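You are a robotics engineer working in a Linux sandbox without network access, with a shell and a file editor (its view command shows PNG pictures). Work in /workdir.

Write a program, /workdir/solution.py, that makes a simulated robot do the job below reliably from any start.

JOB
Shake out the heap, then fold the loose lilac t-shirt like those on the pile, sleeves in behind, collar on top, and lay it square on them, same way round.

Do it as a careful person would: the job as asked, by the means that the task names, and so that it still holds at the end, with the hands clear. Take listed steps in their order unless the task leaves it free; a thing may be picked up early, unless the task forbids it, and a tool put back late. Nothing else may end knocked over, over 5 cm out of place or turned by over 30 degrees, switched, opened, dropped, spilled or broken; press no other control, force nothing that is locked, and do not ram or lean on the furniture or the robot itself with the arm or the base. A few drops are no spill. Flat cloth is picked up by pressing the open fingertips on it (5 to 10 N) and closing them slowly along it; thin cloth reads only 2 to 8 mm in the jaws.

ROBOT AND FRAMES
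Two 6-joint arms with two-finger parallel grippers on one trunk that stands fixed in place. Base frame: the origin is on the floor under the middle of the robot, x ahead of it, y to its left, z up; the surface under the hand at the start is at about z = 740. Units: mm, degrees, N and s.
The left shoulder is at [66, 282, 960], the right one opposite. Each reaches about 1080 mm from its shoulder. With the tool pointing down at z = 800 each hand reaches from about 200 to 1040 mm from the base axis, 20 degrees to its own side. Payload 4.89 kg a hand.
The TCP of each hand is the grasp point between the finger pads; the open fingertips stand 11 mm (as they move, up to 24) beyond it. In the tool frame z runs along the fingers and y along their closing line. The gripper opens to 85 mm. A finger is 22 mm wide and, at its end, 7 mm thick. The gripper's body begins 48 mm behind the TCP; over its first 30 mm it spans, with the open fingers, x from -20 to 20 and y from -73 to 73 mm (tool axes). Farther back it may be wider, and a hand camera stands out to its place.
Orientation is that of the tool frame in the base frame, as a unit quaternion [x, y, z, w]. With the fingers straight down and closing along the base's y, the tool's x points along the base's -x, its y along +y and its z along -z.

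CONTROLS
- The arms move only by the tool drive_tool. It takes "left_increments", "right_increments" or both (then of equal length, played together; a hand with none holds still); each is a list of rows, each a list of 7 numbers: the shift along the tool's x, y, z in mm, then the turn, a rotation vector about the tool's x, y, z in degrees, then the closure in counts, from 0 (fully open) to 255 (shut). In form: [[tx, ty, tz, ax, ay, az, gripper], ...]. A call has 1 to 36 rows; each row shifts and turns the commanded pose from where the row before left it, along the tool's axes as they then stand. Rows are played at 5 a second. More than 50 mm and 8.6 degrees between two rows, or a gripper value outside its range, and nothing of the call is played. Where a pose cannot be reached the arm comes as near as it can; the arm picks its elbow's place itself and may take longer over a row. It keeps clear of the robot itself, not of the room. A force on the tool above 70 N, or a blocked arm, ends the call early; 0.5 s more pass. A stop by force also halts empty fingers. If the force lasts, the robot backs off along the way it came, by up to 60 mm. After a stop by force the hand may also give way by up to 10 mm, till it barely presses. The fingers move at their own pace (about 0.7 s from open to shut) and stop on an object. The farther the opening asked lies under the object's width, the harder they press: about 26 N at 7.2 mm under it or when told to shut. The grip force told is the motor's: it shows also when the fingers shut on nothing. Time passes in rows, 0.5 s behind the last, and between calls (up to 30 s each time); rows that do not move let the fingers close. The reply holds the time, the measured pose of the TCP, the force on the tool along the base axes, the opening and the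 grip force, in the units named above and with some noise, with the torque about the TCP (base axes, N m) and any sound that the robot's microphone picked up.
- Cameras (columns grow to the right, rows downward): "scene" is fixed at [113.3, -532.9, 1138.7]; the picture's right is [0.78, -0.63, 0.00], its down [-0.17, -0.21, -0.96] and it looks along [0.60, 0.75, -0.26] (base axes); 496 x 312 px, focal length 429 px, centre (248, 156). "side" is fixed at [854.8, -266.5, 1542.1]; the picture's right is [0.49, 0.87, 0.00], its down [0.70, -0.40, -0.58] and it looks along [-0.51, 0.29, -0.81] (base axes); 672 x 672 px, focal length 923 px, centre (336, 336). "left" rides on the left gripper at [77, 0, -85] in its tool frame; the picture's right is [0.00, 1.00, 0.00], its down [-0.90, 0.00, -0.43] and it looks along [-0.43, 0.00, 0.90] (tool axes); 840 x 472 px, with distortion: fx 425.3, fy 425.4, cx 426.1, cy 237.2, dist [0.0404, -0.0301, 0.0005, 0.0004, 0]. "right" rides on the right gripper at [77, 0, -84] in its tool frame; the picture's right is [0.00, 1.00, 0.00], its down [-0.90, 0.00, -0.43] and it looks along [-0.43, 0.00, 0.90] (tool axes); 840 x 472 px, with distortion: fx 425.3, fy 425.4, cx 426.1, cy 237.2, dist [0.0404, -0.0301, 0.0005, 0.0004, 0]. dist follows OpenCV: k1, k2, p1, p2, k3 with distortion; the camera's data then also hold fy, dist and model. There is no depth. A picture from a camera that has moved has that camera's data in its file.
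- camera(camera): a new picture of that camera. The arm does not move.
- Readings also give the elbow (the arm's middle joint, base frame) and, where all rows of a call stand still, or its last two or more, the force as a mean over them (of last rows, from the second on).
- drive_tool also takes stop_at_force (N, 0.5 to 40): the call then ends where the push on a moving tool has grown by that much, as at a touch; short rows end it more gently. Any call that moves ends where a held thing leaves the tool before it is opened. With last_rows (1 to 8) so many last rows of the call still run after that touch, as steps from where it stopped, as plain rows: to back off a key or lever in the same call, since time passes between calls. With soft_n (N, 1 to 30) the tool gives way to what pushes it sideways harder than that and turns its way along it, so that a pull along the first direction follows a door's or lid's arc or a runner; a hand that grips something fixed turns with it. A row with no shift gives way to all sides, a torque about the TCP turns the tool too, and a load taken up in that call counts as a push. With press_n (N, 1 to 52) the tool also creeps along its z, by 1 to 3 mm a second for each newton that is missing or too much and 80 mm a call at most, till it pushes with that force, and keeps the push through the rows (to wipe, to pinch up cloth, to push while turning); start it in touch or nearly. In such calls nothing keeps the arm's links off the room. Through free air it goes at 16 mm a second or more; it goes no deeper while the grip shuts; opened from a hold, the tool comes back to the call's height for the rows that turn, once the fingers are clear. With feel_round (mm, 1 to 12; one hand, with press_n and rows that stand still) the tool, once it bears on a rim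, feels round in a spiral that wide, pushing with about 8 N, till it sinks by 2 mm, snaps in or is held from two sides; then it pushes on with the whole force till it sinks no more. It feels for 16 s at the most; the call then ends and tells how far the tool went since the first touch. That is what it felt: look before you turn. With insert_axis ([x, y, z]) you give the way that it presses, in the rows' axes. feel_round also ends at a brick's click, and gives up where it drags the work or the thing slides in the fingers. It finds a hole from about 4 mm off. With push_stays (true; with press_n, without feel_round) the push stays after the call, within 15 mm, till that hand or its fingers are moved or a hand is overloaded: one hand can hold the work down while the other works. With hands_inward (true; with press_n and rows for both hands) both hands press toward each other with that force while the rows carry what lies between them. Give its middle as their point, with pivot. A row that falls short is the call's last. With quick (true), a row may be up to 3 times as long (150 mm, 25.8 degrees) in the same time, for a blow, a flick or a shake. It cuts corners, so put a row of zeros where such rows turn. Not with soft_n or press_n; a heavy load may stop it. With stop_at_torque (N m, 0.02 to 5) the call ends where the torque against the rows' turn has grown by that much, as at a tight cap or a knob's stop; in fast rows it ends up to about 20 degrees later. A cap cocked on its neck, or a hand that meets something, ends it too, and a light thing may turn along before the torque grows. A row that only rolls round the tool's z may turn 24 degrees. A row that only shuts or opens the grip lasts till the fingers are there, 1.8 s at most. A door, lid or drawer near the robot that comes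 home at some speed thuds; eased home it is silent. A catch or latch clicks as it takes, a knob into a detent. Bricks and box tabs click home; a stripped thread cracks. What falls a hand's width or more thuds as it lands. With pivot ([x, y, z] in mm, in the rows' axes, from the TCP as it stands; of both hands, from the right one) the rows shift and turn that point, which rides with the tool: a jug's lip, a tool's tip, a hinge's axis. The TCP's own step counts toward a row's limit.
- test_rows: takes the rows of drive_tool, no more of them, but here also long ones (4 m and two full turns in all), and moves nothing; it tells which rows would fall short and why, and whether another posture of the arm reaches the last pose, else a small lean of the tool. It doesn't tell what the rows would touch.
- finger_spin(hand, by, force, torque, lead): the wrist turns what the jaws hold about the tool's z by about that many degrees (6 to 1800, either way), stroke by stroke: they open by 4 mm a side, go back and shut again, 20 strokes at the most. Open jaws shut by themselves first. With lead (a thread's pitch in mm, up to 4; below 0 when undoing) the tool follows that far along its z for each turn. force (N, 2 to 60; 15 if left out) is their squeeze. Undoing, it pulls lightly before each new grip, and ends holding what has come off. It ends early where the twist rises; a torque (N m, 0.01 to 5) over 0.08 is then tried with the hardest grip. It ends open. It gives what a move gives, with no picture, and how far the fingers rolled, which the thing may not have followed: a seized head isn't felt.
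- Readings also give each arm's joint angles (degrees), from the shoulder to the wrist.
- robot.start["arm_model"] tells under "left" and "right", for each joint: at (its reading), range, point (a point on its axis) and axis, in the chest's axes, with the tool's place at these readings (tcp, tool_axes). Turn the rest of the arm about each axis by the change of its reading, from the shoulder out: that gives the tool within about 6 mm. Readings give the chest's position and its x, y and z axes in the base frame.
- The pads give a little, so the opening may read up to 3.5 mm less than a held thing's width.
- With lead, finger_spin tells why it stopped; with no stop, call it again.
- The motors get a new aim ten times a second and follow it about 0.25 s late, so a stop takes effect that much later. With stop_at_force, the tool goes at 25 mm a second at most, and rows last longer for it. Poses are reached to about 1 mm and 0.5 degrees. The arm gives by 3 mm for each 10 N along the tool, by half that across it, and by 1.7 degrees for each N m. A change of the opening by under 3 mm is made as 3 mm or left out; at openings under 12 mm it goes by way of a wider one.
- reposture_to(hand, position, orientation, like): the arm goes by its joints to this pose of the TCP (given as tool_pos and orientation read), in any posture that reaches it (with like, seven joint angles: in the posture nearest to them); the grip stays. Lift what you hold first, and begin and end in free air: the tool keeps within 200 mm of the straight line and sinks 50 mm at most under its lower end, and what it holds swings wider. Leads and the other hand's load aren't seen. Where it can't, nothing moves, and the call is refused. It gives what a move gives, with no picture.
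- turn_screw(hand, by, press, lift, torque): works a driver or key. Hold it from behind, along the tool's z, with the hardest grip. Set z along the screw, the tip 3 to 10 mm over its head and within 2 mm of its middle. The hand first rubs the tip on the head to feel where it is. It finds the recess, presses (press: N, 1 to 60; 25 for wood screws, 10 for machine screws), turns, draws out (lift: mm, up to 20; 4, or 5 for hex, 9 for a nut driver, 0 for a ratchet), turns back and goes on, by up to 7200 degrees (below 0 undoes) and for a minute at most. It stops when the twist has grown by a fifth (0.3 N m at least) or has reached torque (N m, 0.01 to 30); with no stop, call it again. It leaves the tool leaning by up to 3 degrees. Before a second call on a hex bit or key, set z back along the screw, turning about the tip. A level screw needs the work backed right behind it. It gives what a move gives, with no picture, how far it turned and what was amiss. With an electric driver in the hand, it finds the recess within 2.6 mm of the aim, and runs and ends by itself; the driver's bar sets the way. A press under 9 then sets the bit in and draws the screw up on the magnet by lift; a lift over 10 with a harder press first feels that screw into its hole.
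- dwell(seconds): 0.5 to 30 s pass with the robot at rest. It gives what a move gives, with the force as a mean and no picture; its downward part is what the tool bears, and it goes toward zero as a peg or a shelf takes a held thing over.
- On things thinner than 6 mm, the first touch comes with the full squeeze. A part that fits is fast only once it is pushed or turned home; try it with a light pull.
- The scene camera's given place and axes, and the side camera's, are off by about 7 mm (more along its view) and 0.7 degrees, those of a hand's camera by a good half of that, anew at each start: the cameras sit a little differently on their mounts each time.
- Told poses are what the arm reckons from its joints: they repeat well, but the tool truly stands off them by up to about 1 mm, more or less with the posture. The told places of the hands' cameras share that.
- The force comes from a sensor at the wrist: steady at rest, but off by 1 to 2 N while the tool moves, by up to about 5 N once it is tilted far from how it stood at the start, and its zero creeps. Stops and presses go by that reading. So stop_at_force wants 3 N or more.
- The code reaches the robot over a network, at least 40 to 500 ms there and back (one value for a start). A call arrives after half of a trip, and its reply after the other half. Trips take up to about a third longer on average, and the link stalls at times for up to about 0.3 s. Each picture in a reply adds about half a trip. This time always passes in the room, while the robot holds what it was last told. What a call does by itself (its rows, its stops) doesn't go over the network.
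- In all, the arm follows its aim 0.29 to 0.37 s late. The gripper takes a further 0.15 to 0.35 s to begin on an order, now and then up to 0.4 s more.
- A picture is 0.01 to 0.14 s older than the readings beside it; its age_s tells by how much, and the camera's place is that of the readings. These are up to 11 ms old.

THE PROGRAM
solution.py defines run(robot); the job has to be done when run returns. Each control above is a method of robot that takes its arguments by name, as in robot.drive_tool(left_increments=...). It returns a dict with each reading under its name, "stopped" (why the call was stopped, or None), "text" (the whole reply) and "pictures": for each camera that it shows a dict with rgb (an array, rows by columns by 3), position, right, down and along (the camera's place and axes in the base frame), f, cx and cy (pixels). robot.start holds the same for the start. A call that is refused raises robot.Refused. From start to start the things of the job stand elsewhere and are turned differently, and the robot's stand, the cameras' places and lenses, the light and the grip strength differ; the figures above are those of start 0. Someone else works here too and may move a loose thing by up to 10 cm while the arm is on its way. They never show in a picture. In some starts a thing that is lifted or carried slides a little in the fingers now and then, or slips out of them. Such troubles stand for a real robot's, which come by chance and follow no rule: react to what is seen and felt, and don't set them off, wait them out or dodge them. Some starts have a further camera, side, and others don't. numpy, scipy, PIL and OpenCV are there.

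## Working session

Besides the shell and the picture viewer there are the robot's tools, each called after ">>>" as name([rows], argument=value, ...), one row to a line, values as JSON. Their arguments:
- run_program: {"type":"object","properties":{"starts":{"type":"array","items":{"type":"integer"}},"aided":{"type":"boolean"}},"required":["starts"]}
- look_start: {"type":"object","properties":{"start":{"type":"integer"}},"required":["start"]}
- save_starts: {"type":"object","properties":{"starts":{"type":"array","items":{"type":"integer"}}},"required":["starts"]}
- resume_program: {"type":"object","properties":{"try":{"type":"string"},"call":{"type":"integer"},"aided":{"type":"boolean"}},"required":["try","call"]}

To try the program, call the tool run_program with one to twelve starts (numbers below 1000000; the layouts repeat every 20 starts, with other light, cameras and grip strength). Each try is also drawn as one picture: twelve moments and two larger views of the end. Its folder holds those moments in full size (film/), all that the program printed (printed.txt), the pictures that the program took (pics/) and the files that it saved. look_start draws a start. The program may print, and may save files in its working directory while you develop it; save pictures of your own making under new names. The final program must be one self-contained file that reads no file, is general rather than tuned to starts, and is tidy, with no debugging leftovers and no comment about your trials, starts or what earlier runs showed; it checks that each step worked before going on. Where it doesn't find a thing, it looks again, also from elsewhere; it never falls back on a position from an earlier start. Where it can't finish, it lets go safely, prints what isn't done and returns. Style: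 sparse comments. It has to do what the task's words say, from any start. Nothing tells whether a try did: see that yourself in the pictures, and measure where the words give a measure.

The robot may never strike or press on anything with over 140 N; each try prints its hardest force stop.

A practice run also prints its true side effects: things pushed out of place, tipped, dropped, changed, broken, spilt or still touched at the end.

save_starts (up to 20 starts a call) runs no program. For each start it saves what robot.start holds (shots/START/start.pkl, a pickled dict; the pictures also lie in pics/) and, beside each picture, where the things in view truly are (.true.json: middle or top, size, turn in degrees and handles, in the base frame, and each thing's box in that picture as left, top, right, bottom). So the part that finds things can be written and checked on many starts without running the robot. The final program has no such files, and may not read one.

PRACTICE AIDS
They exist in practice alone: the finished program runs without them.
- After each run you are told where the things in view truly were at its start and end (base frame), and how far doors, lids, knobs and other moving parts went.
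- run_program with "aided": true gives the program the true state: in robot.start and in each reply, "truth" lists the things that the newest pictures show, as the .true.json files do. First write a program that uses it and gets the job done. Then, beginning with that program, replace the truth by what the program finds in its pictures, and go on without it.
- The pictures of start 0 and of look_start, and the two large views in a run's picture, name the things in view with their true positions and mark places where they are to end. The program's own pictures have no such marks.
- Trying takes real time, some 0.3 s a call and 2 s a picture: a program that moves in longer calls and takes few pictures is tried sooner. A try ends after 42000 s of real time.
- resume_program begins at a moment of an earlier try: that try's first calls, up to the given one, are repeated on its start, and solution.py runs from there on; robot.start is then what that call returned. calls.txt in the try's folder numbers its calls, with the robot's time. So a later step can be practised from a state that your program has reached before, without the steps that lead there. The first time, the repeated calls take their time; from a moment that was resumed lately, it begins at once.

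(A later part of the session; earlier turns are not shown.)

View /workdir/dev/m.png

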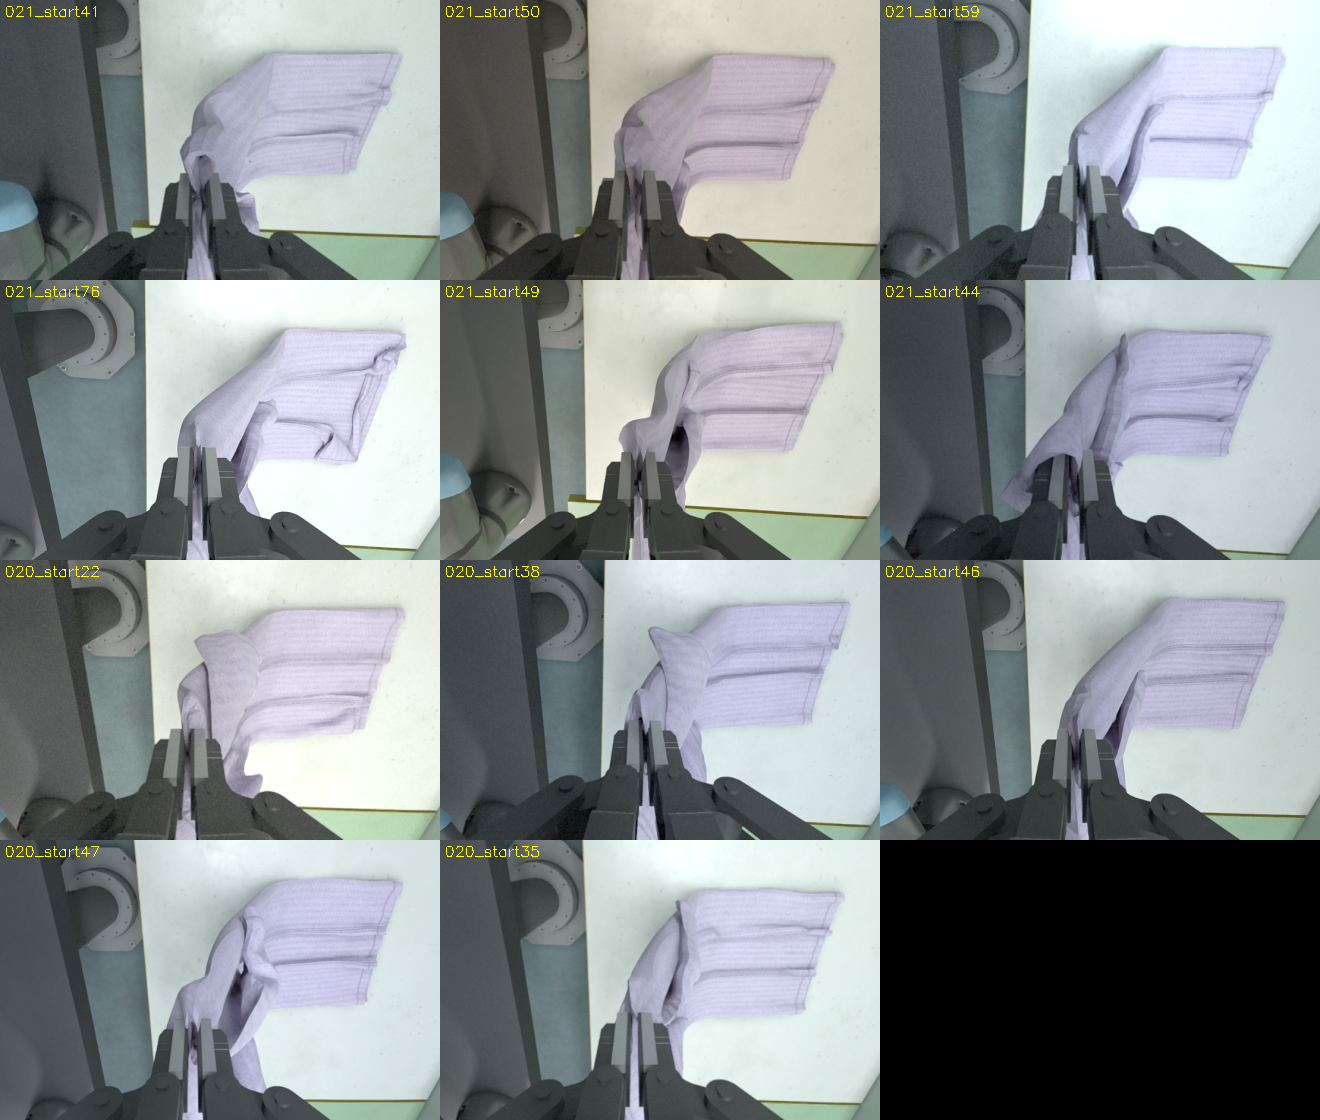

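```bash
cd /workdir/dev; sed -n 1,80p cloth.py; ls /tmp/mock/*; head -c 1500 ../runs/021_start59/calls.txt; grep -n "^9[0-9]\|^10[0-3]" ../runs/021_start59/calls.txt | cut -c1-160
```

```text
"""Stand-in cloth (single sheet, mm units)."""
import numpy as np, cv2
from scipy.spatial import Delaunay
from jit import jit
HALF=[(0,0),(238,0),(228,430),(268,392),(352,510),(205,635),(84,688),(75,700),(40,686),(0,682)]
POLY=np.array(HALF+[(-x,y) for x,y in HALF[-2:0:-1]],float)

@jit
def detect(x:'D',v:'D',uv:'D',n:'i',T:'I',nt:'i',head:'I',nxt:'I',CI:'I',CD:'D',cap:'i',th:'d',dt:'d',N:'D'):
    for i in range(16384): head[i]=-1
    for i in range(n):
        a=3*i
        h=(int(x[a]/20.0)&63)*256+(int(x[a+1]/20.0)&31)*8+(int(x[a+2]/20.0)&7)
        nxt[i]=head[h]; head[h]=i
        N[a]=0.0;N[a+1]=0.0;N[a+2]=0.0
    ret=0
    for t in range(0,3*nt,3):
        a=T[t];b=T[t+1];c=T[t+2]
        ax=x[a];ay=x[a+1];az=x[a+2]
        ex=x[b]-ax;ey=x[b+1]-ay;ez=x[b+2]-az
        fx=x[c]-ax;fy=x[c+1]-ay;fz=x[c+2]-az
        nx=ey*fz-ez*fy;ny=ez*fx-ex*fz;nz=ex*fy-ey*fx
        q=nx*nx+ny*ny+nz*nz
        if q<100.0: continue
        l=1.0/sqrt(q);nx*=l;ny*=l;nz*=l
        N[a]+=nx;N[a+1]+=ny;N[a+2]+=nz;N[b]+=nx;N[b+1]+=ny;N[b+2]+=nz;N[c]+=nx;N[c+1]+=ny;N[c+2]+=nz
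        ee=ex*ex+ey*ey+ez*ez;ff=fx*fx+fy*fy+fz*fz;ef=ex*fx+ey*fy+ez*fz
        m=th+4.0
        cu=(uv[a]+uv[b]+uv[c])/3.0;cv=(uv[a+1]+uv[b+1]+uv[c+1])/3.0
        for i in range(int((ax+min(0.0,ex,fx)-m)/20.0),int((ax+max(0.0,ex,fx)+m)/20.0)+1):
            for j in range(int((ay+min(0.0,ey,fy)-m)/20.0),int((ay+max(0.0,ey,fy)+m)/20.0)+1):
                for k in range(int((az+min(0.0,ez,fz)-m)/20.0),int((az+max(0.0,ez,fz)+m)/20.0)+1):
                    g=head[(i&63)*256+(j&31)*8+(k&7)]
                    while g>=0:
                        p=3*g;g=nxt[g]
                        du=uv[p]-cu;dv=uv[p+1]-cv
                        if du*du+dv*dv<400.0: continue
                        px=x[p]-ax;py=x[p+1]-ay;pz=x[p+2]-az
                        d=px*nx+py*ny+pz*nz
                        if abs(d)>m+6.0: continue
                        pe=px*ex+py*ey+pz*ez;pf=px*fx+py*fy+pz*fz
                        u=(ff*pe-ef*pf)/q;w=(ee*pf-ef*pe)/q
                        if u<-0.08 or w<-0.08 or u+w>1.08: continue
                        s=1.0
                        if d<0.0: s=-1.0
                        vn=((v[p]-v[a])*nx+(v[p+1]-v[a+1])*ny+(v[p+2]-v[a+2])*nz)*s
                        if d*s+min(0.0,vn)*dt*1.5>th+1.5 or ret>=cap: continue
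                        o=4*ret;CI[o]=p;CI[o+1]=a;CI[o+2]=b;CI[o+3]=c
                        o=8*ret;CD[o]=1.0-u-w;CD[o+1]=u;CD[o+2]=w;CD[o+3]=nx*s;CD[o+4]=ny*s;CD[o+5]=nz*s
                        CD[o+6]=1.0/(1.0+CD[o]*CD[o]+u*u+w*w);CD[o+7]=min(th,d*s+0.6)
                        ret+=1

@jit
def step(x:'D',v:'D',xp:'D',N:'D',n:'i',E:'I',L:'D',ne:'i',B:'I',K:'D',nb:'i',CI:'I',CD:'D',nc:'i',PI:'I',PD:'D',npin:'i',W:'D',dt:'d',ns:'i',air:'d',damp:'d',mu:'d',muc:'d'):
    for i in range(0,3*n,3):
        l=1.0/sqrt(N[i]*N[i]+N[i+1]*N[i+1]+N[i+2]*N[i+2]+1e-9)
        vn=(v[i]*N[i]+v[i+1]*N[i+1]+v[i+2]*N[i+2])*l
        k=min(0.5,air*abs(vn)*dt*ns)*vn*l; d=1.0-damp*dt*ns
        v[i]=v[i]*d-k*N[i];v[i+1]=v[i+1]*d-k*N[i+1];v[i+2]=v[i+2]*d-k*N[i+2]
    for e in range(ne):
        a=E[2*e];b=E[2*e+1]
        dx=(v[a]-v[b])*0.03;dy=(v[a+1]-v[b+1])*0.03;dz=(v[a+2]-v[b+2])*0.03
        v[a]-=dx;v[a+1]-=dy;v[a+2]-=dz;v[b]+=dx;v[b+1]+=dy;v[b+2]+=dz
    for s in range(ns):
        for i in range(0,3*n,3):
            xp[i]=x[i];xp[i+1]=x[i+1];xp[i+2]=x[i+2]
            x[i]+=v[i]*dt;x[i+1]+=v[i+1]*dt;x[i+2]+=(v[i+2]-9810.0*dt)*dt
        for e in range(0,4*nb,4):
            a=B[e];b=B[e+1];c=B[e+2];f=B[e+3];k0=K[e];k1=K[e+1];k2=K[e+2];k3=K[e+3]
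            dx=k0*x[a]+k1*x[b]+k2*x[c]+k3*x[f];dy=k0*x[a+1]+k1*x[b+1]+k2*x[c+1]+k3*x[f+1];dz=k0*x[a+2]+k1*x[b+2]+k2*x[c+2]+k3*x[f+2]
            x[a]-=k0*dx;x[a+1]-=k0*dy;x[a+2]-=k0*dz;x[b]-=k1*dx;x[b+1]-=k1*dy;x[b+2]-=k1*dz
            x[c]-=k2*dx;x[c+1]-=k2*dy;x[c+2]-=k2*dz;x[f]-=k3*dx;x[f+1]-=k3*dy;x[f+2]-=k3*dz
        for e in range(0,2*ne,2):
            a=E[e];b=E[e+1]
            dx=x[a]-x[b];dy=x[a+1]-x[b+1];dz=x[a+2]-x[b+2]
            k=1.0-L[e]/sqrt(dx*dx+dy*dy+dz*dz+1e-6)
            k=max(k*L[e+1],max(k,-1.0)*0.15*L[e+1])
            dx*=k;dy*=k;dz*=k
            x[a]-=dx;x[a+1]-=dy;x[a+2]-=dz;x[b]+=dx;x[b+1]+=dy;x[b+2]+=dz
        for e in range(nc):
/tmp/mock/snap_s0_-3.pkl
/tmp/mock/snap_s0_5.pkl
/tmp/mock/snap_s13_-3.pkl
/tmp/mock/snap_s13_5.pkl

/tmp/mock/13:
011.jpg
012.jpg
013.jpg
014.jpg
016.jpg
022.jpg
023.jpg
024.jpg
025.jpg
c002_left.jpg
c003_right.jpg
c005_left.jpg
c006_right.jpg
c008_right.jpg
c015_left.jpg
c026_left.jpg

/tmp/mock/15:
011.jpg
012.jpg
013.jpg
014.jpg
016.jpg
017.jpg
025.jpg
026.jpg
027.jpg
028.jpg
030.jpg
031.jpg
032.jpg
036.jpg
037.jpg
038.jpg
039.jpg
041.jpg
042.jpg
050.jpg
051.jpg
052.jpg
053.jpg
055.jpg
056.jpg
064.jpg
065.jpg
066.jpg
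067.jpg
069.jpg
070.jpg
c002_left.jpg
c003_right.jpg
c005_left.jpg
c006_right.jpg
c008_right.jpg
c015_left.jpg
c019_left.jpg
c020_right.jpg
c022_right.jpg
c029_left.jpg
c040_left.jpg
c044_left.jpg
c045_right.jpg
c047_right.jpg
c054_left.jpg
c058_left.jpg
c059_right.jpg
c061_right.jpg
c068_left.jpg
end.png
mask1.png
mask2.png

/tmp/mock/16_0:
012.jpg
013.jpg
014.jpg
015.jpg
016.jpg
017.jpg
018.jpg
021.jpg
022.jpg
032.jpg
033.jpg
034.jpg
035.jpg
036.jpg
037.jpg
040.jpg
053.jpg
054.jpg
055.jpg
056.jpg
058.jpg
064.jpg
065.jpg
066.jpg
067.jpg
069.jpg
075.jpg
076.jpg
077.jpg
078.jpg
080.jpg
081.jpg
082.jpg
083.jpg
084.jpg
085.jpg
086.jpg
087.jpg
088.jpg
089.jpg
098.jpg
099.jpg
100.jpg
101.jpg
103.jpg
109.jpg
110.jpg
111.jpg
112.jpg
114.jpg
120.jpg
121.jpg
122.jpg
123.jpg
125.jpg
126.jpg
127.jpg
128.jpg
129.jpg
130.jpg
131.jpg
132.jpg
133.jpg
134.jpg
135.jpg
136.jpg
145.jpg
146.jpg
147.jpg
148.jpg
150.jpg
156.jpg
157.jpg
158.jpg
159.jpg
161.jpg
162.jpg
163.jpg
167.jpg
168.jpg
169.jpg
170.jpg
172.jpg
173.jpg
174.jpg
c002_left.jpg
c003_right.jpg
c005_left.jpg
c006_right.jpg
c008_left.jpg
c009_right.jpg
c019_left.jpg
c020_right.jpg
c025_left.jpg
c026_right.jpg
c028_left.jpg
c029_right.jpg
c038_left.jpg
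c039_right.jpg
c043_left.jpg
c044_right.jpg
c047_left.jpg
c048_right.jpg
c050_right.jpg
c057_left.jpg
c068_left.jpg
c079_left.jpg
c092_left.jpg
c093_right.jpg
c095_right.jpg
c102_left.jpg
c113_left.jpg
c124_left.jpg
c139_left.jpg
c140_right.jpg
c142_right.jpg
c149_left.jpg
c160_left.jpg
c171_left.jpg
c176_left.jpg
c177_right.jpg
c179_right.jpg
c181_left.jpg
c182_right.jpg
c184_right.jpg
c186_left.jpg
c187_right.jpg
c189_right.jpg
end.png

/tmp/mock/4:
011.jpg
012.jpg
013.jpg
014.jpg
016.jpg
017.jpg
022.jpg
023.jpg
024.jpg
025.jpg
027.jpg
028.jpg
029.jpg
033.jpg
034.jpg
035.jpg
036.jpg
038.jpg
039.jpg
040.jpg
041.jpg
042.jpg
043.jpg
044.jpg
045.jpg
046.jpg
047.jpg
048.jpg
049.jpg
057.jpg
058.jpg
059.jpg
060.jpg
062.jpg
063.jpg
064.jpg
068.jpg
069.jpg
070.jpg
071.jpg
073.jpg
074.jpg
075.jpg
079.jpg
080.jpg
081.jpg
c002_left.jpg
c003_right.jpg
c005_left.jpg
c006_right.jpg
c008_right.jpg
c015_left.jpg
c026_left.jpg
c037_left.jpg
c051_left.jpg
c052_right.jpg
c054_right.jpg
c061_left.jpg
c072_left.jpg
end.png
mask1.png
mask2.png
mask3.png
mask4.png
mask5.png

/tmp/mock/4_1:
012.jpg
013.jpg
014.jpg
015.jpg
016.jpg
017.jpg
018.jpg
019.jpg
022.jpg
032.jpg
033.jpg
034.jpg
035.jpg
045.jpg
046.jpg
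047.jpg
048.jpg
058.jpg
059.jpg
068.jpg
069.jpg
079.jpg
080.jpg
082.jpg
092.jpg
093.jpg
095.jpg
c002_left.jpg
c003_right.jpg
c005_left.jpg
c006_right.jpg
c008_left.jpg
c009_right.jpg
c020_left.jpg
c021_right.jpg
c025_left.jpg
c026_right.jpg
c028_left.jpg
c029_right.jpg
c038_left.jpg
c039_right.jpg
c041_left.jpg
c042_right.jpg
c051_left.jpg
c052_right.jpg
c054_left.jpg
c055_right.jpg
c062_left.jpg
c063_right.jpg
c065_right.jpg
c072_left.jpg
c073_right.jpg
c075_left.jpg
c076_right.jpg
c081_left.jpg
c085_left.jpg
c086_right.jpg
c088_left.jpg
c089_right.jpg
c098_left.jpg
end.png

/tmp/mock/a:
012.jpg
013.jpg
014.jpg
015.jpg
016.jpg
017.jpg
018.jpg
019.jpg
020.jpg
029.jpg
030.jpg
031.jpg
041.jpg
042.jpg
043.jpg
054.jpg
055.jpg
056.jpg
057.jpg
058.jpg
059.jpg
060.jpg
070.jpg
071.jpg
072.jpg
074.jpg
087.jpg
088.jpg
089.jpg
090.jpg
091.jpg
093.jpg
099.jpg
100.jpg
101.jpg
102.jpg
103.jpg
105.jpg
106.jpg
111.jpg
112.jpg
113.jpg
114.jpg
115.jpg
117.jpg
118.jpg
119.jpg
120.jpg
121.jpg
122.jpg
123.jpg
124.jpg
125.jpg
126.jpg
127.jpg
128.jpg
129.jpg
130.jpg
131.jpg
132.jpg
133.jpg
134.jpg
135.jpg
136.jpg
137.jpg
138.jpg
c002_left.jpg
c003_right.jpg
c005_left.jpg
c006_right.jpg
c008_left.jpg
c009_right.jpg
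c023_left.jpg
c024_right.jpg
c026_left.jpg
c035_left.jpg
c036_right.jpg
c038_right.jpg
c047_left.jpg
c048_right.jpg
c050_left.jpg
c051_right.jpg
c063_left.jpg
c064_right.jpg
c066_left.jpg
c067_right.jpg
c073_left.jpg
c078_left.jpg
c079_right.jpg
c082_left.jpg
c083_right.jpg
c092_left.jpg
c104_left.jpg
c116_left.jpg
end.png
tops.png

/tmp/mock/b:
012.jpg
013.jpg
014.jpg
015.jpg
016.jpg
017.jpg
018.jpg
019.jpg
028.jpg
029.jpg
030.jpg
040.jpg
041.jpg
042.jpg
053.jpg
054.jpg
055.jpg
057.jpg
068.jpg
069.jpg
074.jpg
075.jpg
076.jpg
077.jpg
080.jpg
082.jpg
091.jpg
092.jpg
093.jpg
094.jpg
095.jpg
096.jpg
097.jpg
105.jpg
106.jpg
107.jpg
108.jpg
109.jpg
111.jpg
117.jpg
118.jpg
119.jpg
120.jpg
121.jpg
123.jpg
129.jpg
130.jpg
131.jpg
132.jpg
133.jpg
135.jpg
136.jpg
137.jpg
138.jpg
139.jpg
140.jpg
141.jpg
142.jpg
143.jpg
144.jpg
145.jpg
146.jpg
156.jpg
157.jpg
158.jpg
159.jpg
160.jpg
161.jpg
162.jpg
163.jpg
164.jpg
165.jpg
166.jpg
176.jpg
177.jpg
178.jpg
179.jpg
180.jpg
181.jpg
182.jpg
183.jpg
184.jpg
194.jpg
195.jpg
196.jpg
197.jpg
198.jpg
199.jpg
200.jpg
201.jpg
211.jpg
212.jpg
c002_left.jpg
c003_right.jpg
c005_left.jpg
c006_right.jpg
c008_left.jpg
c009_right.jpg
c022_left.jpg
c023_right.jpg
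c025_left.jpg
c034_left.jpg
c035_right.jpg
c037_right.jpg
c046_left.jpg
c047_right.jpg
c049_left.jpg
c050_right.jpg
c056_left.jpg
c061_left.jpg
c062_right.jpg
c064_left.jpg
c065_right.jpg
c078_left.jpg
c086_left.jpg
c100_left.jpg
c101_right.jpg
c110_left.jpg
c122_left.jpg
c134_left.jpg
c149_left.jpg
c150_right.jpg
c152_left.jpg
c153_right.jpg
c169_left.jpg
c170_right.jpg
c172_left.jpg
c173_right.jpg
c187_left.jpg
c188_right.jpg
c190_left.jpg
c191_right.jpg
c204_left.jpg
c205_right.jpg
c207_left.jpg
c208_right.jpg
end.png
tops.png

/tmp/mock/c:
012.jpg
013.jpg
014.jpg
015.jpg
016.jpg
017.jpg
018.jpg
019.jpg
020.jpg
029.jpg
030.jpg
031.jpg
041.jpg
042.jpg
043.jpg
054.jpg
055.jpg
056.jpg
058.jpg
069.jpg
070.jpg
075.jpg
076.jpg
077.jpg
078.jpg
081.jpg
083.jpg
c002_left.jpg
c003_right.jpg
c005_left.jpg
c006_right.jpg
c008_left.jpg
c009_right.jpg
c023_left.jpg
c024_right.jpg
c026_left.jpg
c035_left.jpg
c036_right.jpg
c038_right.jpg
c047_left.jpg
c048_right.jpg
c050_left.jpg
c051_right.jpg
c057_left.jpg
c062_left.jpg
c063_right.jpg
c065_left.jpg
c066_right.jpg
c079_left.jpg
c087_left.jpg
end.png
tops.png

/tmp/mock/d:
012.jpg
013.jpg
014.jpg
015.jpg
016.jpg
017.jpg
027.jpg
028.jpg
039.jpg
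040.jpg
051.jpg
052.jpg
054.jpg
065.jpg
066.jpg
068.jpg
c002_left.jpg
c003_right.jpg
c005_left.jpg
c006_right.jpg
c008_left.jpg
c009_right.jpg
c020_left.jpg
c021_right.jpg
c023_left.jpg
c024_right.jpg
c032_left.jpg
c033_right.jpg
c035_right.jpg
c036_left.jpg
c044_left.jpg
c045_right.jpg
c047_left.jpg
c048_right.jpg
c053_left.jpg
c058_left.jpg
c059_right.jpg
c061_left.jpg
c062_right.jpg
c072_left.jpg
end.png
tops.png

/tmp/mock/f0_-3_24_15:
012.jpg
013.jpg
014.jpg
015.jpg
016.jpg
017.jpg
027.jpg
028.jpg
029.jpg
039.jpg
040.jpg
041.jpg
042.jpg
043.jpg
053.jpg
054.jpg
065.jpg
066.jpg
077.jpg
078.jpg
080.jpg
092.jpg
093.jpg
095.jpg
c002_left.jpg
c003_right.jpg
c005_left.jpg
c006_right.jpg
c008_left.jpg
c009_right.jpg
c020_left.jpg
c021_right.jpg
c023_left.jpg
c024_right.jpg
c032_left.jpg
c033_right.jpg
c035_left.jpg
c036_right.jpg
c046_left.jpg
c047_right.jpg
c049_left.jpg
c050_right.jpg
c058_left.jpg
c059_right.jpg
c061_right.jpg
c062_left.jpg
c070_left.jpg
c071_right.jpg
c073_left.jpg
c074_right.jpg
c079_left.jpg
c085_left.jpg
c086_right.jpg
c088_left.jpg
c089_right.jpg
pack.png
res.png

/tmp/mock/f0_-3_45_15:
012.jpg
013.jpg
015.jpg
c002_left.jpg
c003_right.jpg
c005_left.jpg
c006_right.jpg
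c008_left.jpg
c009_right.jpg
pack.png
res.png

/tmp/mock/f0_-3_45_7:
012.jpg
013.jpg
015.jpg
c002_left.jpg
c003_right.jpg
c005_left.jpg
c006_right.jpg
c008_left.jpg
c009_right.jpg
pack.png
res.png

/tmp/mock/f0_-3_65_15:
012.jpg
013.jpg
015.jpg
c002_left.jpg
c003_right.jpg
c005_left.jpg
c006_right.jpg
c008_left.jpg
c009_right.jpg
pack.png
res.png

/tmp/mock/f0_5_24_15:
012.jpg
013.jpg
014.jpg
015.jpg
016.jpg
017.jpg
027.jpg
028.jpg
029.jpg
039.jpg
040.jpg
041.jpg
042.jpg
043.jpg
053.jpg
054.jpg
065.jpg
066.jpg
076.jpg
077.jpg
087.jpg
088.jpg
090.jpg
102.jpg
103.jpg
105.jpg
c002_left.jpg
c003_right.jpg
c005_left.jpg
c006_right.jpg
c008_left.jpg
c009_right.jpg
c020_left.jpg
c021_right.jpg
c023_left.jpg
c024_right.jpg
c032_left.jpg
c033_right.jpg
c035_left.jpg
c036_right.jpg
c046_left.jpg
c047_right.jpg
c049_left.jpg
c050_right.jpg
c058_left.jpg
c059_right.jpg
c061_right.jpg
c062_left.jpg
c070_left.jpg
c071_right.jpg
c073_left.jpg
c080_left.jpg
c081_right.jpg
c083_left.jpg
c084_right.jpg
c089_left.jpg
c095_left.jpg
c096_right.jpg
c098_left.jpg
c099_right.jpg
pack.png
res.png

/tmp/mock/f0_5_45_15:
012.jpg
013.jpg
015.jpg
c002_left.jpg
c003_right.jpg
c005_left.jpg
c006_right.jpg
c008_left.jpg
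c009_right.jpg
pack.png
res.png

/tmp/mock/f0_5_45_7:
012.jpg
013.jpg
015.jpg
c002_left.jpg
c003_right.jpg
c005_left.jpg
c006_right.jpg
c008_left.jpg
c009_right.jpg
pack.png
res.png

/tmp/mock/f0_5_65_15:
012.jpg
013.jpg
015.jpg
c002_left.jpg
c003_right.jpg
c005_left.jpg
c006_right.jpg
c008_left.jpg
c009_right.jpg
pack.png
res.png

/tmp/mock/f1:
003.jpg
004.jpg
005.jpg
006.jpg
007.jpg
008.jpg
013.jpg
014.jpg
015.jpg
016.jpg
021.jpg
022.jpg
023.jpg
028.jpg
029.jpg
030.jpg

/tmp/mock/f13_-3_24_15:
012.jpg
013.jpg
014.jpg
015.jpg
016.jpg
017.jpg
027.jpg
028.jpg
029.jpg
039.jpg
040.jpg
041.jpg
042.jpg
043.jpg
044.jpg
054.jpg
055.jpg
066.jpg
067.jpg
078.jpg
079.jpg
081.jpg
093.jpg
094.jpg
096.jpg
c002_left.jpg
c003_right.jpg
c005_left.jpg
c006_right.jpg
c008_left.jpg
c009_right.jpg
c020_left.jpg
c021_right.jpg
c023_left.jpg
c024_right.jpg
c032_left.jpg
c033_right.jpg
c035_left.jpg
c036_right.jpg
c047_left.jpg
c048_right.jpg
c050_left.jpg
c051_right.jpg
c059_left.jpg
c060_right.jpg
c062_right.jpg
c063_left.jpg
c071_left.jpg
c072_right.jpg
c074_left.jpg
c075_right.jpg
c080_left.jpg
c086_left.jpg
c087_right.jpg
c089_left.jpg
c090_right.jpg
pack.png
res.png

/tmp/mock/f13_-3_45_15:
012.jpg
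013.jpg
015.jpg
c002_left.jpg
c003_right.jpg
c005_left.jpg
c006_right.jpg
c008_left.jpg
c009_right.jpg
pack.png
res.png

/tmp/mock/f13_-3_45_7:
012.jpg
013.jpg
015.jpg
c002_left.jpg
c003_right.jpg
c005_left.jpg
c006_right.jpg
c008_left.jpg
c009_right.jpg
pack.png
res.png

/tmp/mock/f13_-3_65_15:
012.jpg
013.jpg
015.jpg
c002_left.jpg
c003_right.jpg
c005_left.jpg
c006_right.jpg
c008_left.jpg
c009_right.jpg
pack.png
res.png

/tmp/mock/f13_5_24_15:
012.jpg
013.jpg
014.jpg
015.jpg
016.jpg
017.jpg
027.jpg
028.jpg
029.jpg
039.jpg
040.jpg
041.jpg
042.jpg
043.jpg
044.jpg
054.jpg
< truncated lines 1091-1757 >
...g
100.jpg
101.jpg
102.jpg
103.jpg
113.jpg
114.jpg
115.jpg
116.jpg
117.jpg
118.jpg
128.jpg
129.jpg
130.jpg
131.jpg
132.jpg
133.jpg
134.jpg
144.jpg
145.jpg
146.jpg
147.jpg
148.jpg
149.jpg
c002_left.jpg
c003_right.jpg
c005_left.jpg
c006_right.jpg
c008_left.jpg
c009_right.jpg
c021_left.jpg
c022_right.jpg
c030_left.jpg
c042_left.jpg
c043_right.jpg
c045_left.jpg
c046_right.jpg
c059_left.jpg
c060_right.jpg
c062_left.jpg
c063_right.jpg
c074_left.jpg
c075_right.jpg
c077_left.jpg
c078_right.jpg
c089_left.jpg
c090_right.jpg
c092_left.jpg
c093_right.jpg
c106_left.jpg
c107_right.jpg
c109_left.jpg
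c110_right.jpg
c121_left.jpg
c122_right.jpg
c124_left.jpg
c125_right.jpg
c137_left.jpg
c138_right.jpg
c140_left.jpg
c141_right.jpg
c152_left.jpg
c153_right.jpg

/tmp/mock/f5_5_45_7:
012.jpg
013.jpg
014.jpg
015.jpg
016.jpg
017.jpg
018.jpg
026.jpg
027.jpg
028.jpg
029.jpg
031.jpg
032.jpg
033.jpg
034.jpg
035.jpg
036.jpg
037.jpg
038.jpg
039.jpg
049.jpg
050.jpg
051.jpg
052.jpg
053.jpg
054.jpg
055.jpg
056.jpg
066.jpg
067.jpg
068.jpg
069.jpg
070.jpg
071.jpg
081.jpg
082.jpg
083.jpg
084.jpg
085.jpg
086.jpg
096.jpg
097.jpg
098.jpg
099.jpg
100.jpg
101.jpg
102.jpg
103.jpg
113.jpg
114.jpg
115.jpg
116.jpg
117.jpg
118.jpg
128.jpg
129.jpg
130.jpg
131.jpg
132.jpg
133.jpg
134.jpg
144.jpg
145.jpg
146.jpg
147.jpg
148.jpg
149.jpg
c002_left.jpg
c003_right.jpg
c005_left.jpg
c006_right.jpg
c008_left.jpg
c009_right.jpg
c021_left.jpg
c022_right.jpg
c030_left.jpg
c042_left.jpg
c043_right.jpg
c045_left.jpg
c046_right.jpg
c059_left.jpg
c060_right.jpg
c062_left.jpg
c063_right.jpg
c074_left.jpg
c075_right.jpg
c077_left.jpg
c078_right.jpg
c089_left.jpg
c090_right.jpg
c092_left.jpg
c093_right.jpg
c106_left.jpg
c107_right.jpg
c109_left.jpg
c110_right.jpg
c121_left.jpg
c122_right.jpg
c124_left.jpg
c125_right.jpg
c137_left.jpg
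c138_right.jpg
c140_left.jpg
c141_right.jpg
c152_left.jpg
c153_right.jpg

/tmp/mock/f5_5_65_15:
012.jpg
013.jpg
014.jpg
015.jpg
016.jpg
017.jpg
018.jpg
026.jpg
027.jpg
028.jpg
029.jpg
031.jpg
032.jpg
033.jpg
034.jpg
035.jpg
036.jpg
037.jpg
038.jpg
039.jpg
049.jpg
050.jpg
051.jpg
052.jpg
053.jpg
054.jpg
055.jpg
056.jpg
066.jpg
067.jpg
068.jpg
069.jpg
070.jpg
071.jpg
081.jpg
082.jpg
083.jpg
084.jpg
085.jpg
086.jpg
096.jpg
097.jpg
098.jpg
099.jpg
100.jpg
101.jpg
102.jpg
103.jpg
113.jpg
114.jpg
115.jpg
116.jpg
117.jpg
118.jpg
128.jpg
129.jpg
130.jpg
131.jpg
132.jpg
133.jpg
134.jpg
144.jpg
145.jpg
146.jpg
147.jpg
148.jpg
149.jpg
c002_left.jpg
c003_right.jpg
c005_left.jpg
c006_right.jpg
c008_left.jpg
c009_right.jpg
c021_left.jpg
c022_right.jpg
c030_left.jpg
c042_left.jpg
c043_right.jpg
c045_left.jpg
c046_right.jpg
c059_left.jpg
c060_right.jpg
c062_left.jpg
c063_right.jpg
c074_left.jpg
c075_right.jpg
c077_left.jpg
c078_right.jpg
c089_left.jpg
c090_right.jpg
c092_left.jpg
c093_right.jpg
c106_left.jpg
c107_right.jpg
c109_left.jpg
c110_right.jpg
c121_left.jpg
c122_right.jpg
c124_left.jpg
c125_right.jpg
c137_left.jpg
c138_right.jpg
c140_left.jpg
c141_right.jpg
c152_left.jpg
c153_right.jpg

/tmp/mock/f9_-3_24_15:
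012.jpg
013.jpg
014.jpg
015.jpg
016.jpg
017.jpg
027.jpg
028.jpg
029.jpg
039.jpg
040.jpg
041.jpg
042.jpg
043.jpg
044.jpg
052.jpg
053.jpg
054.jpg
055.jpg
057.jpg
063.jpg
064.jpg
065.jpg
066.jpg
068.jpg
074.jpg
075.jpg
076.jpg
077.jpg
079.jpg
080.jpg
081.jpg
082.jpg
083.jpg
084.jpg
085.jpg
086.jpg
087.jpg
088.jpg
089.jpg
099.jpg
100.jpg
101.jpg
102.jpg
103.jpg
104.jpg
105.jpg
106.jpg
116.jpg
117.jpg
118.jpg
119.jpg
120.jpg
121.jpg
122.jpg
123.jpg
131.jpg
132.jpg
133.jpg
134.jpg
136.jpg
142.jpg
143.jpg
144.jpg
145.jpg
147.jpg
153.jpg
154.jpg
155.jpg
156.jpg
158.jpg
159.jpg
160.jpg
161.jpg
162.jpg
163.jpg
164.jpg
165.jpg
166.jpg
167.jpg
175.jpg
176.jpg
177.jpg
178.jpg
180.jpg
181.jpg
182.jpg
186.jpg
187.jpg
188.jpg
189.jpg
191.jpg
192.jpg
193.jpg
197.jpg
198.jpg
199.jpg
200.jpg
202.jpg
203.jpg
c002_left.jpg
c003_right.jpg
c005_left.jpg
c006_right.jpg
c008_left.jpg
c009_right.jpg
c020_left.jpg
c021_right.jpg
c023_left.jpg
c024_right.jpg
c032_left.jpg
c033_right.jpg
c035_left.jpg
c036_right.jpg
c047_left.jpg
c048_right.jpg
c056_left.jpg
c067_left.jpg
c078_left.jpg
c092_left.jpg
c093_right.jpg
c095_left.jpg
c096_right.jpg
c109_left.jpg
c110_right.jpg
c112_left.jpg
c113_right.jpg
c126_left.jpg
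c127_right.jpg
c135_left.jpg
c146_left.jpg
c157_left.jpg
c170_left.jpg
c171_right.jpg
c179_left.jpg
c190_left.jpg
c201_left.jpg

/tmp/mock/f9_-3_45_15:
012.jpg
013.jpg
014.jpg
015.jpg
016.jpg
017.jpg
027.jpg
028.jpg
029.jpg
039.jpg
040.jpg
041.jpg
042.jpg
043.jpg
044.jpg
052.jpg
053.jpg
054.jpg
055.jpg
057.jpg
063.jpg
064.jpg
065.jpg
066.jpg
068.jpg
074.jpg
075.jpg
076.jpg
077.jpg
079.jpg
080.jpg
081.jpg
082.jpg
083.jpg
084.jpg
085.jpg
086.jpg
087.jpg
088.jpg
089.jpg
099.jpg
100.jpg
101.jpg
102.jpg
103.jpg
104.jpg
105.jpg
106.jpg
116.jpg
117.jpg
118.jpg
119.jpg
120.jpg
121.jpg
122.jpg
123.jpg
131.jpg
132.jpg
133.jpg
134.jpg
136.jpg
142.jpg
143.jpg
144.jpg
145.jpg
147.jpg
153.jpg
154.jpg
155.jpg
156.jpg
158.jpg
159.jpg
160.jpg
161.jpg
162.jpg
163.jpg
164.jpg
165.jpg
166.jpg
167.jpg
175.jpg
176.jpg
177.jpg
178.jpg
180.jpg
181.jpg
182.jpg
186.jpg
187.jpg
188.jpg
189.jpg
191.jpg
192.jpg
193.jpg
197.jpg
198.jpg
199.jpg
200.jpg
202.jpg
203.jpg
c002_left.jpg
c003_right.jpg
c005_left.jpg
c006_right.jpg
c008_left.jpg
c009_right.jpg
c020_left.jpg
c021_right.jpg
c023_left.jpg
c024_right.jpg
c032_left.jpg
c033_right.jpg
c035_left.jpg
c036_right.jpg
c047_left.jpg
c048_right.jpg
c056_left.jpg
c067_left.jpg
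c078_left.jpg
c092_left.jpg
c093_right.jpg
c095_left.jpg
c096_right.jpg
c109_left.jpg
c110_right.jpg
c112_left.jpg
c113_right.jpg
c126_left.jpg
c127_right.jpg
c135_left.jpg
c146_left.jpg
c157_left.jpg
c170_left.jpg
c171_right.jpg
c179_left.jpg
c190_left.jpg
c201_left.jpg

/tmp/mock/f9_-3_45_7:
012.jpg
013.jpg
014.jpg
015.jpg
016.jpg
017.jpg
027.jpg
028.jpg
029.jpg
039.jpg
040.jpg
041.jpg
042.jpg
043.jpg
044.jpg
052.jpg
053.jpg
054.jpg
055.jpg
057.jpg
063.jpg
064.jpg
065.jpg
066.jpg
068.jpg
074.jpg
075.jpg
076.jpg
077.jpg
079.jpg
080.jpg
081.jpg
082.jpg
083.jpg
084.jpg
085.jpg
086.jpg
087.jpg
088.jpg
089.jpg
099.jpg
100.jpg
101.jpg
102.jpg
103.jpg
104.jpg
105.jpg
106.jpg
116.jpg
117.jpg
118.jpg
119.jpg
120.jpg
121.jpg
122.jpg
123.jpg
131.jpg
132.jpg
133.jpg
134.jpg
136.jpg
142.jpg
143.jpg
144.jpg
145.jpg
147.jpg
153.jpg
154.jpg
155.jpg
156.jpg
158.jpg
159.jpg
160.jpg
161.jpg
162.jpg
163.jpg
164.jpg
165.jpg
166.jpg
167.jpg
175.jpg
176.jpg
177.jpg
178.jpg
180.jpg
181.jpg
182.jpg
186.jpg
187.jpg
188.jpg
189.jpg
191.jpg
192.jpg
193.jpg
197.jpg
198.jpg
199.jpg
200.jpg
202.jpg
203.jpg
c002_left.jpg
c003_right.jpg
c005_left.jpg
c006_right.jpg
c008_left.jpg
c009_right.jpg
c020_left.jpg
c021_right.jpg
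c023_left.jpg
c024_right.jpg
c032_left.jpg
c033_right.jpg
c035_left.jpg
c036_right.jpg
c047_left.jpg
c048_right.jpg
c056_left.jpg
c067_left.jpg
c078_left.jpg
c092_left.jpg
c093_right.jpg
c095_left.jpg
c096_right.jpg
c109_left.jpg
c110_right.jpg
c112_left.jpg
c113_right.jpg
c126_left.jpg
c127_right.jpg
c135_left.jpg
c146_left.jpg
c157_left.jpg
c170_left.jpg
c171_right.jpg
c179_left.jpg
c190_left.jpg
c201_left.jpg

/tmp/mock/f9_-3_65_15:
012.jpg
013.jpg
014.jpg
015.jpg
016.jpg
017.jpg
027.jpg
028.jpg
029.jpg
039.jpg
040.jpg
041.jpg
042.jpg
043.jpg
044.jpg
052.jpg
053.jpg
054.jpg
055.jpg
057.jpg
063.jpg
064.jpg
065.jpg
066.jpg
068.jpg
074.jpg
075.jpg
076.jpg
077.jpg
079.jpg
080.jpg
081.jpg
082.jpg
083.jpg
c002_left.jpg
c003_right.jpg
c005_left.jpg
c006_right.jpg
c008_left.jpg
c009_right.jpg
c020_left.jpg
c021_right.jpg
c023_left.jpg
c024_right.jpg
c032_left.jpg
c033_right.jpg
c035_left.jpg
c036_right.jpg
c047_left.jpg
c048_right.jpg
c056_left.jpg
c067_left.jpg
c078_left.jpg

/tmp/mock/f9_5_24_15:
012.jpg
013.jpg
014.jpg
015.jpg
016.jpg
017.jpg
027.jpg
028.jpg
029.jpg
039.jpg
040.jpg
041.jpg
042.jpg
043.jpg
044.jpg
052.jpg
053.jpg
054.jpg
055.jpg
057.jpg
063.jpg
064.jpg
065.jpg
066.jpg
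068.jpg
074.jpg
075.jpg
076.jpg
077.jpg
079.jpg
080.jpg
081.jpg
082.jpg
083.jpg
084.jpg
085.jpg
086.jpg
087.jpg
088.jpg
089.jpg
099.jpg
100.jpg
101.jpg
102.jpg
103.jpg
104.jpg
105.jpg
106.jpg
116.jpg
117.jpg
118.jpg
119.jpg
120.jpg
121.jpg
122.jpg
123.jpg
131.jpg
132.jpg
133.jpg
134.jpg
136.jpg
142.jpg
143.jpg
144.jpg
145.jpg
147.jpg
153.jpg
154.jpg
155.jpg
156.jpg
158.jpg
159.jpg
160.jpg
161.jpg
162.jpg
163.jpg
164.jpg
165.jpg
166.jpg
167.jpg
175.jpg
176.jpg
177.jpg
178.jpg
180.jpg
181.jpg
182.jpg
186.jpg
187.jpg
188.jpg
189.jpg
191.jpg
192.jpg
193.jpg
197.jpg
198.jpg
199.jpg
200.jpg
202.jpg
203.jpg
c002_left.jpg
c003_right.jpg
c005_left.jpg
c006_right.jpg
c008_left.jpg
c009_right.jpg
c020_left.jpg
c021_right.jpg
c023_left.jpg
c024_right.jpg
c032_left.jpg
c033_right.jpg
c035_left.jpg
c036_right.jpg
c047_left.jpg
c048_right.jpg
c056_left.jpg
c067_left.jpg
c078_left.jpg
c092_left.jpg
c093_right.jpg
c095_left.jpg
c096_right.jpg
c109_left.jpg
c110_right.jpg
c112_left.jpg
c113_right.jpg
c126_left.jpg
c127_right.jpg
c135_left.jpg
c146_left.jpg
c157_left.jpg
c170_left.jpg
c171_right.jpg
c179_left.jpg
c190_left.jpg
c201_left.jpg

/tmp/mock/f9_5_45_15:
012.jpg
013.jpg
014.jpg
015.jpg
016.jpg
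017.jpg
027.jpg
028.jpg
029.jpg
039.jpg
040.jpg
041.jpg
042.jpg
043.jpg
044.jpg
052.jpg
053.jpg
054.jpg
055.jpg
057.jpg
063.jpg
064.jpg
065.jpg
066.jpg
068.jpg
074.jpg
075.jpg
076.jpg
077.jpg
079.jpg
080.jpg
081.jpg
082.jpg
083.jpg
084.jpg
085.jpg
086.jpg
087.jpg
088.jpg
089.jpg
099.jpg
100.jpg
101.jpg
102.jpg
103.jpg
104.jpg
105.jpg
106.jpg
116.jpg
117.jpg
118.jpg
119.jpg
120.jpg
121.jpg
122.jpg
123.jpg
131.jpg
132.jpg
133.jpg
134.jpg
136.jpg
142.jpg
143.jpg
144.jpg
145.jpg
147.jpg
153.jpg
154.jpg
155.jpg
156.jpg
158.jpg
159.jpg
160.jpg
161.jpg
162.jpg
163.jpg
164.jpg
165.jpg
166.jpg
167.jpg
175.jpg
176.jpg
177.jpg
178.jpg
180.jpg
181.jpg
182.jpg
186.jpg
187.jpg
188.jpg
189.jpg
191.jpg
192.jpg
193.jpg
197.jpg
198.jpg
199.jpg
200.jpg
202.jpg
203.jpg
c002_left.jpg
c003_right.jpg
c005_left.jpg
c006_right.jpg
c008_left.jpg
c009_right.jpg
c020_left.jpg
c021_right.jpg
c023_left.jpg
c024_right.jpg
c032_left.jpg
c033_right.jpg
c035_left.jpg
c036_right.jpg
c047_left.jpg
c048_right.jpg
c056_left.jpg
c067_left.jpg
c078_left.jpg
c092_left.jpg
c093_right.jpg
c095_left.jpg
c096_right.jpg
c109_left.jpg
c110_right.jpg
c112_left.jpg
c113_right.jpg
c126_left.jpg
c127_right.jpg
c135_left.jpg
c146_left.jpg
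c157_left.jpg
c170_left.jpg
c171_right.jpg
c179_left.jpg
c190_left.jpg
c201_left.jpg

/tmp/mock/f9_5_45_7:
012.jpg
013.jpg
014.jpg
015.jpg
016.jpg
017.jpg
027.jpg
028.jpg
029.jpg
039.jpg
040.jpg
041.jpg
042.jpg
043.jpg
044.jpg
052.jpg
053.jpg
054.jpg
055.jpg
057.jpg
063.jpg
064.jpg
065.jpg
066.jpg
068.jpg
074.jpg
075.jpg
076.jpg
077.jpg
079.jpg
080.jpg
081.jpg
082.jpg
083.jpg
084.jpg
085.jpg
086.jpg
087.jpg
088.jpg
089.jpg
099.jpg
100.jpg
101.jpg
102.jpg
103.jpg
104.jpg
105.jpg
106.jpg
116.jpg
117.jpg
118.jpg
119.jpg
120.jpg
121.jpg
122.jpg
123.jpg
131.jpg
132.jpg
133.jpg
134.jpg
136.jpg
142.jpg
143.jpg
144.jpg
145.jpg
147.jpg
153.jpg
154.jpg
155.jpg
156.jpg
158.jpg
159.jpg
160.jpg
161.jpg
162.jpg
163.jpg
164.jpg
165.jpg
166.jpg
167.jpg
175.jpg
176.jpg
177.jpg
178.jpg
180.jpg
181.jpg
182.jpg
186.jpg
187.jpg
188.jpg
189.jpg
191.jpg
192.jpg
193.jpg
197.jpg
198.jpg
199.jpg
200.jpg
202.jpg
203.jpg
c002_left.jpg
c003_right.jpg
c005_left.jpg
c006_right.jpg
c008_left.jpg
c009_right.jpg
c020_left.jpg
c021_right.jpg
c023_left.jpg
c024_right.jpg
c032_left.jpg
c033_right.jpg
c035_left.jpg
c036_right.jpg
c047_left.jpg
c048_right.jpg
c056_left.jpg
c067_left.jpg
c078_left.jpg
c092_left.jpg
c093_right.jpg
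c095_left.jpg
c096_right.jpg
c109_left.jpg
c110_right.jpg
c112_left.jpg
c113_right.jpg
c126_left.jpg
c127_right.jpg
c135_left.jpg
c146_left.jpg
c157_left.jpg
c170_left.jpg
c171_right.jpg
c179_left.jpg
c190_left.jpg
c201_left.jpg

/tmp/mock/f9_5_65_15:
012.jpg
013.jpg
014.jpg
015.jpg
016.jpg
017.jpg
027.jpg
028.jpg
029.jpg
039.jpg
040.jpg
041.jpg
042.jpg
043.jpg
044.jpg
052.jpg
053.jpg
054.jpg
055.jpg
057.jpg
063.jpg
064.jpg
065.jpg
066.jpg
068.jpg
074.jpg
075.jpg
076.jpg
077.jpg
079.jpg
080.jpg
081.jpg
082.jpg
083.jpg
084.jpg
085.jpg
086.jpg
087.jpg
088.jpg
089.jpg
099.jpg
100.jpg
101.jpg
102.jpg
103.jpg
104.jpg
105.jpg
106.jpg
116.jpg
117.jpg
118.jpg
119.jpg
120.jpg
121.jpg
122.jpg
123.jpg
131.jpg
132.jpg
133.jpg
134.jpg
136.jpg
142.jpg
143.jpg
144.jpg
145.jpg
147.jpg
153.jpg
154.jpg
155.jpg
156.jpg
158.jpg
159.jpg
160.jpg
161.jpg
162.jpg
163.jpg
164.jpg
165.jpg
166.jpg
167.jpg
175.jpg
176.jpg
177.jpg
178.jpg
180.jpg
181.jpg
182.jpg
186.jpg
187.jpg
188.jpg
189.jpg
191.jpg
192.jpg
193.jpg
197.jpg
198.jpg
199.jpg
200.jpg
202.jpg
203.jpg
c002_left.jpg
c003_right.jpg
c005_left.jpg
c006_right.jpg
c008_left.jpg
c009_right.jpg
c020_left.jpg
c021_right.jpg
c023_left.jpg
c024_right.jpg
c032_left.jpg
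c033_right.jpg
c035_left.jpg
c036_right.jpg
c047_left.jpg
c048_right.jpg
c056_left.jpg
c067_left.jpg
c078_left.jpg
c092_left.jpg
c093_right.jpg
c095_left.jpg
c096_right.jpg
c109_left.jpg
c110_right.jpg
c112_left.jpg
c113_right.jpg
c126_left.jpg
c127_right.jpg
c135_left.jpg
c146_left.jpg
c157_left.jpg
c170_left.jpg
c171_right.jpg
c179_left.jpg
c190_left.jpg
c201_left.jpg

/tmp/mock/t:
c002_left.jpg
c003_right.jpg
c005_left.jpg
c006_right.jpg
c012_left.jpg
c017_left.jpg
1 2.7 s drive_tool
2 3.2 s camera
3 4.1 s camera
4 7.0 s drive_tool
5 7.5 s camera
6 8.4 s camera
7 12.1 s drive_tool
8 14.8 s drive_tool
9 16.6 s drive_tool
10 19.6 s drive_tool
11 21.7 s drive_tool
12 26.2 s drive_tool
13 30.9 s drive_tool
14 35.3 s drive_tool
15 35.8 s camera
16 38.3 s drive_tool
17 40.2 s drive_tool
18 42.0 s drive_tool
19 44.6 s drive_tool
20 50.6 s drive_tool
21 54.7 s drive_tool
22 56.3 s drive_tool
23 57.9 s drive_tool
24 59.7 s drive_tool
25 62.9 s drive_tool
26 65.8 s drive_tool
27 69.8 s drive_tool
28 71.6 s drive_tool
29 75.7 s drive_tool
30 76.2 s camera
31 77.1 s camera
32 80.5 s drive_tool
33 81.0 s camera
34 81.8 s camera
35 84.9 s drive_tool
36 86.8 s drive_tool
37 88.6 s drive_tool
38 94.6 s drive_tool
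39 98.5 s drive_tool
40 100.2 s drive_tool
41 101.8 s drive_tool
42 105.0 s drive_tool
43 107.7 s drive_tool
44 111.5 s drive_tool
45 114.0 s drive_tool
46 117.4 s drive_tool
47 117.8 s camera
48 118.7 s camera
49 122.5 s drive_tool
50 123.0 s camera
51 123.8 s camera
52 126.9 s drive_tool
53 128.8 s drive_tool
54 130.6 s drive_tool
55 136.7 s drive_tool
56 140.4 s drive_tool
57 142.0 s drive_tool
58 143.6 s drive_tool
59 146.8 s drive_tool
60 150.8 s drive_tool
61 155.1 s drive_tool
62 156.6 s drive_tool
63 158.6 s drive_tool
64 162.9 s drive_tool
65 163.3 s camera
66 164.2 s camera
67 168.9 s drive_tool
68 169.3 s camera
69 172.6 s drive_tool
70 174.4 s drive_tool
71 176.7 s drive_tool
72 178.5 s drive_tool
73 180.8 s drive_tool
74 184.2 s d90:90 222.1 s camera
91:91 223.0 s camera
92:92 225.8 s drive_tool
93:93 226.3 s camera
94:94 227.1 s camera
95:95 229.4 s drive_tool
96:96 231.2 s drive_tool
97:97 234.7 s drive_tool
98:98 240.8 s drive_tool
99:99 243.9 s drive_tool
100:100 244.4 s camera
101:101 248.4 s drive_tool
102:102 250.2 s drive_tool
103:103 251.6 s drive_tool
```

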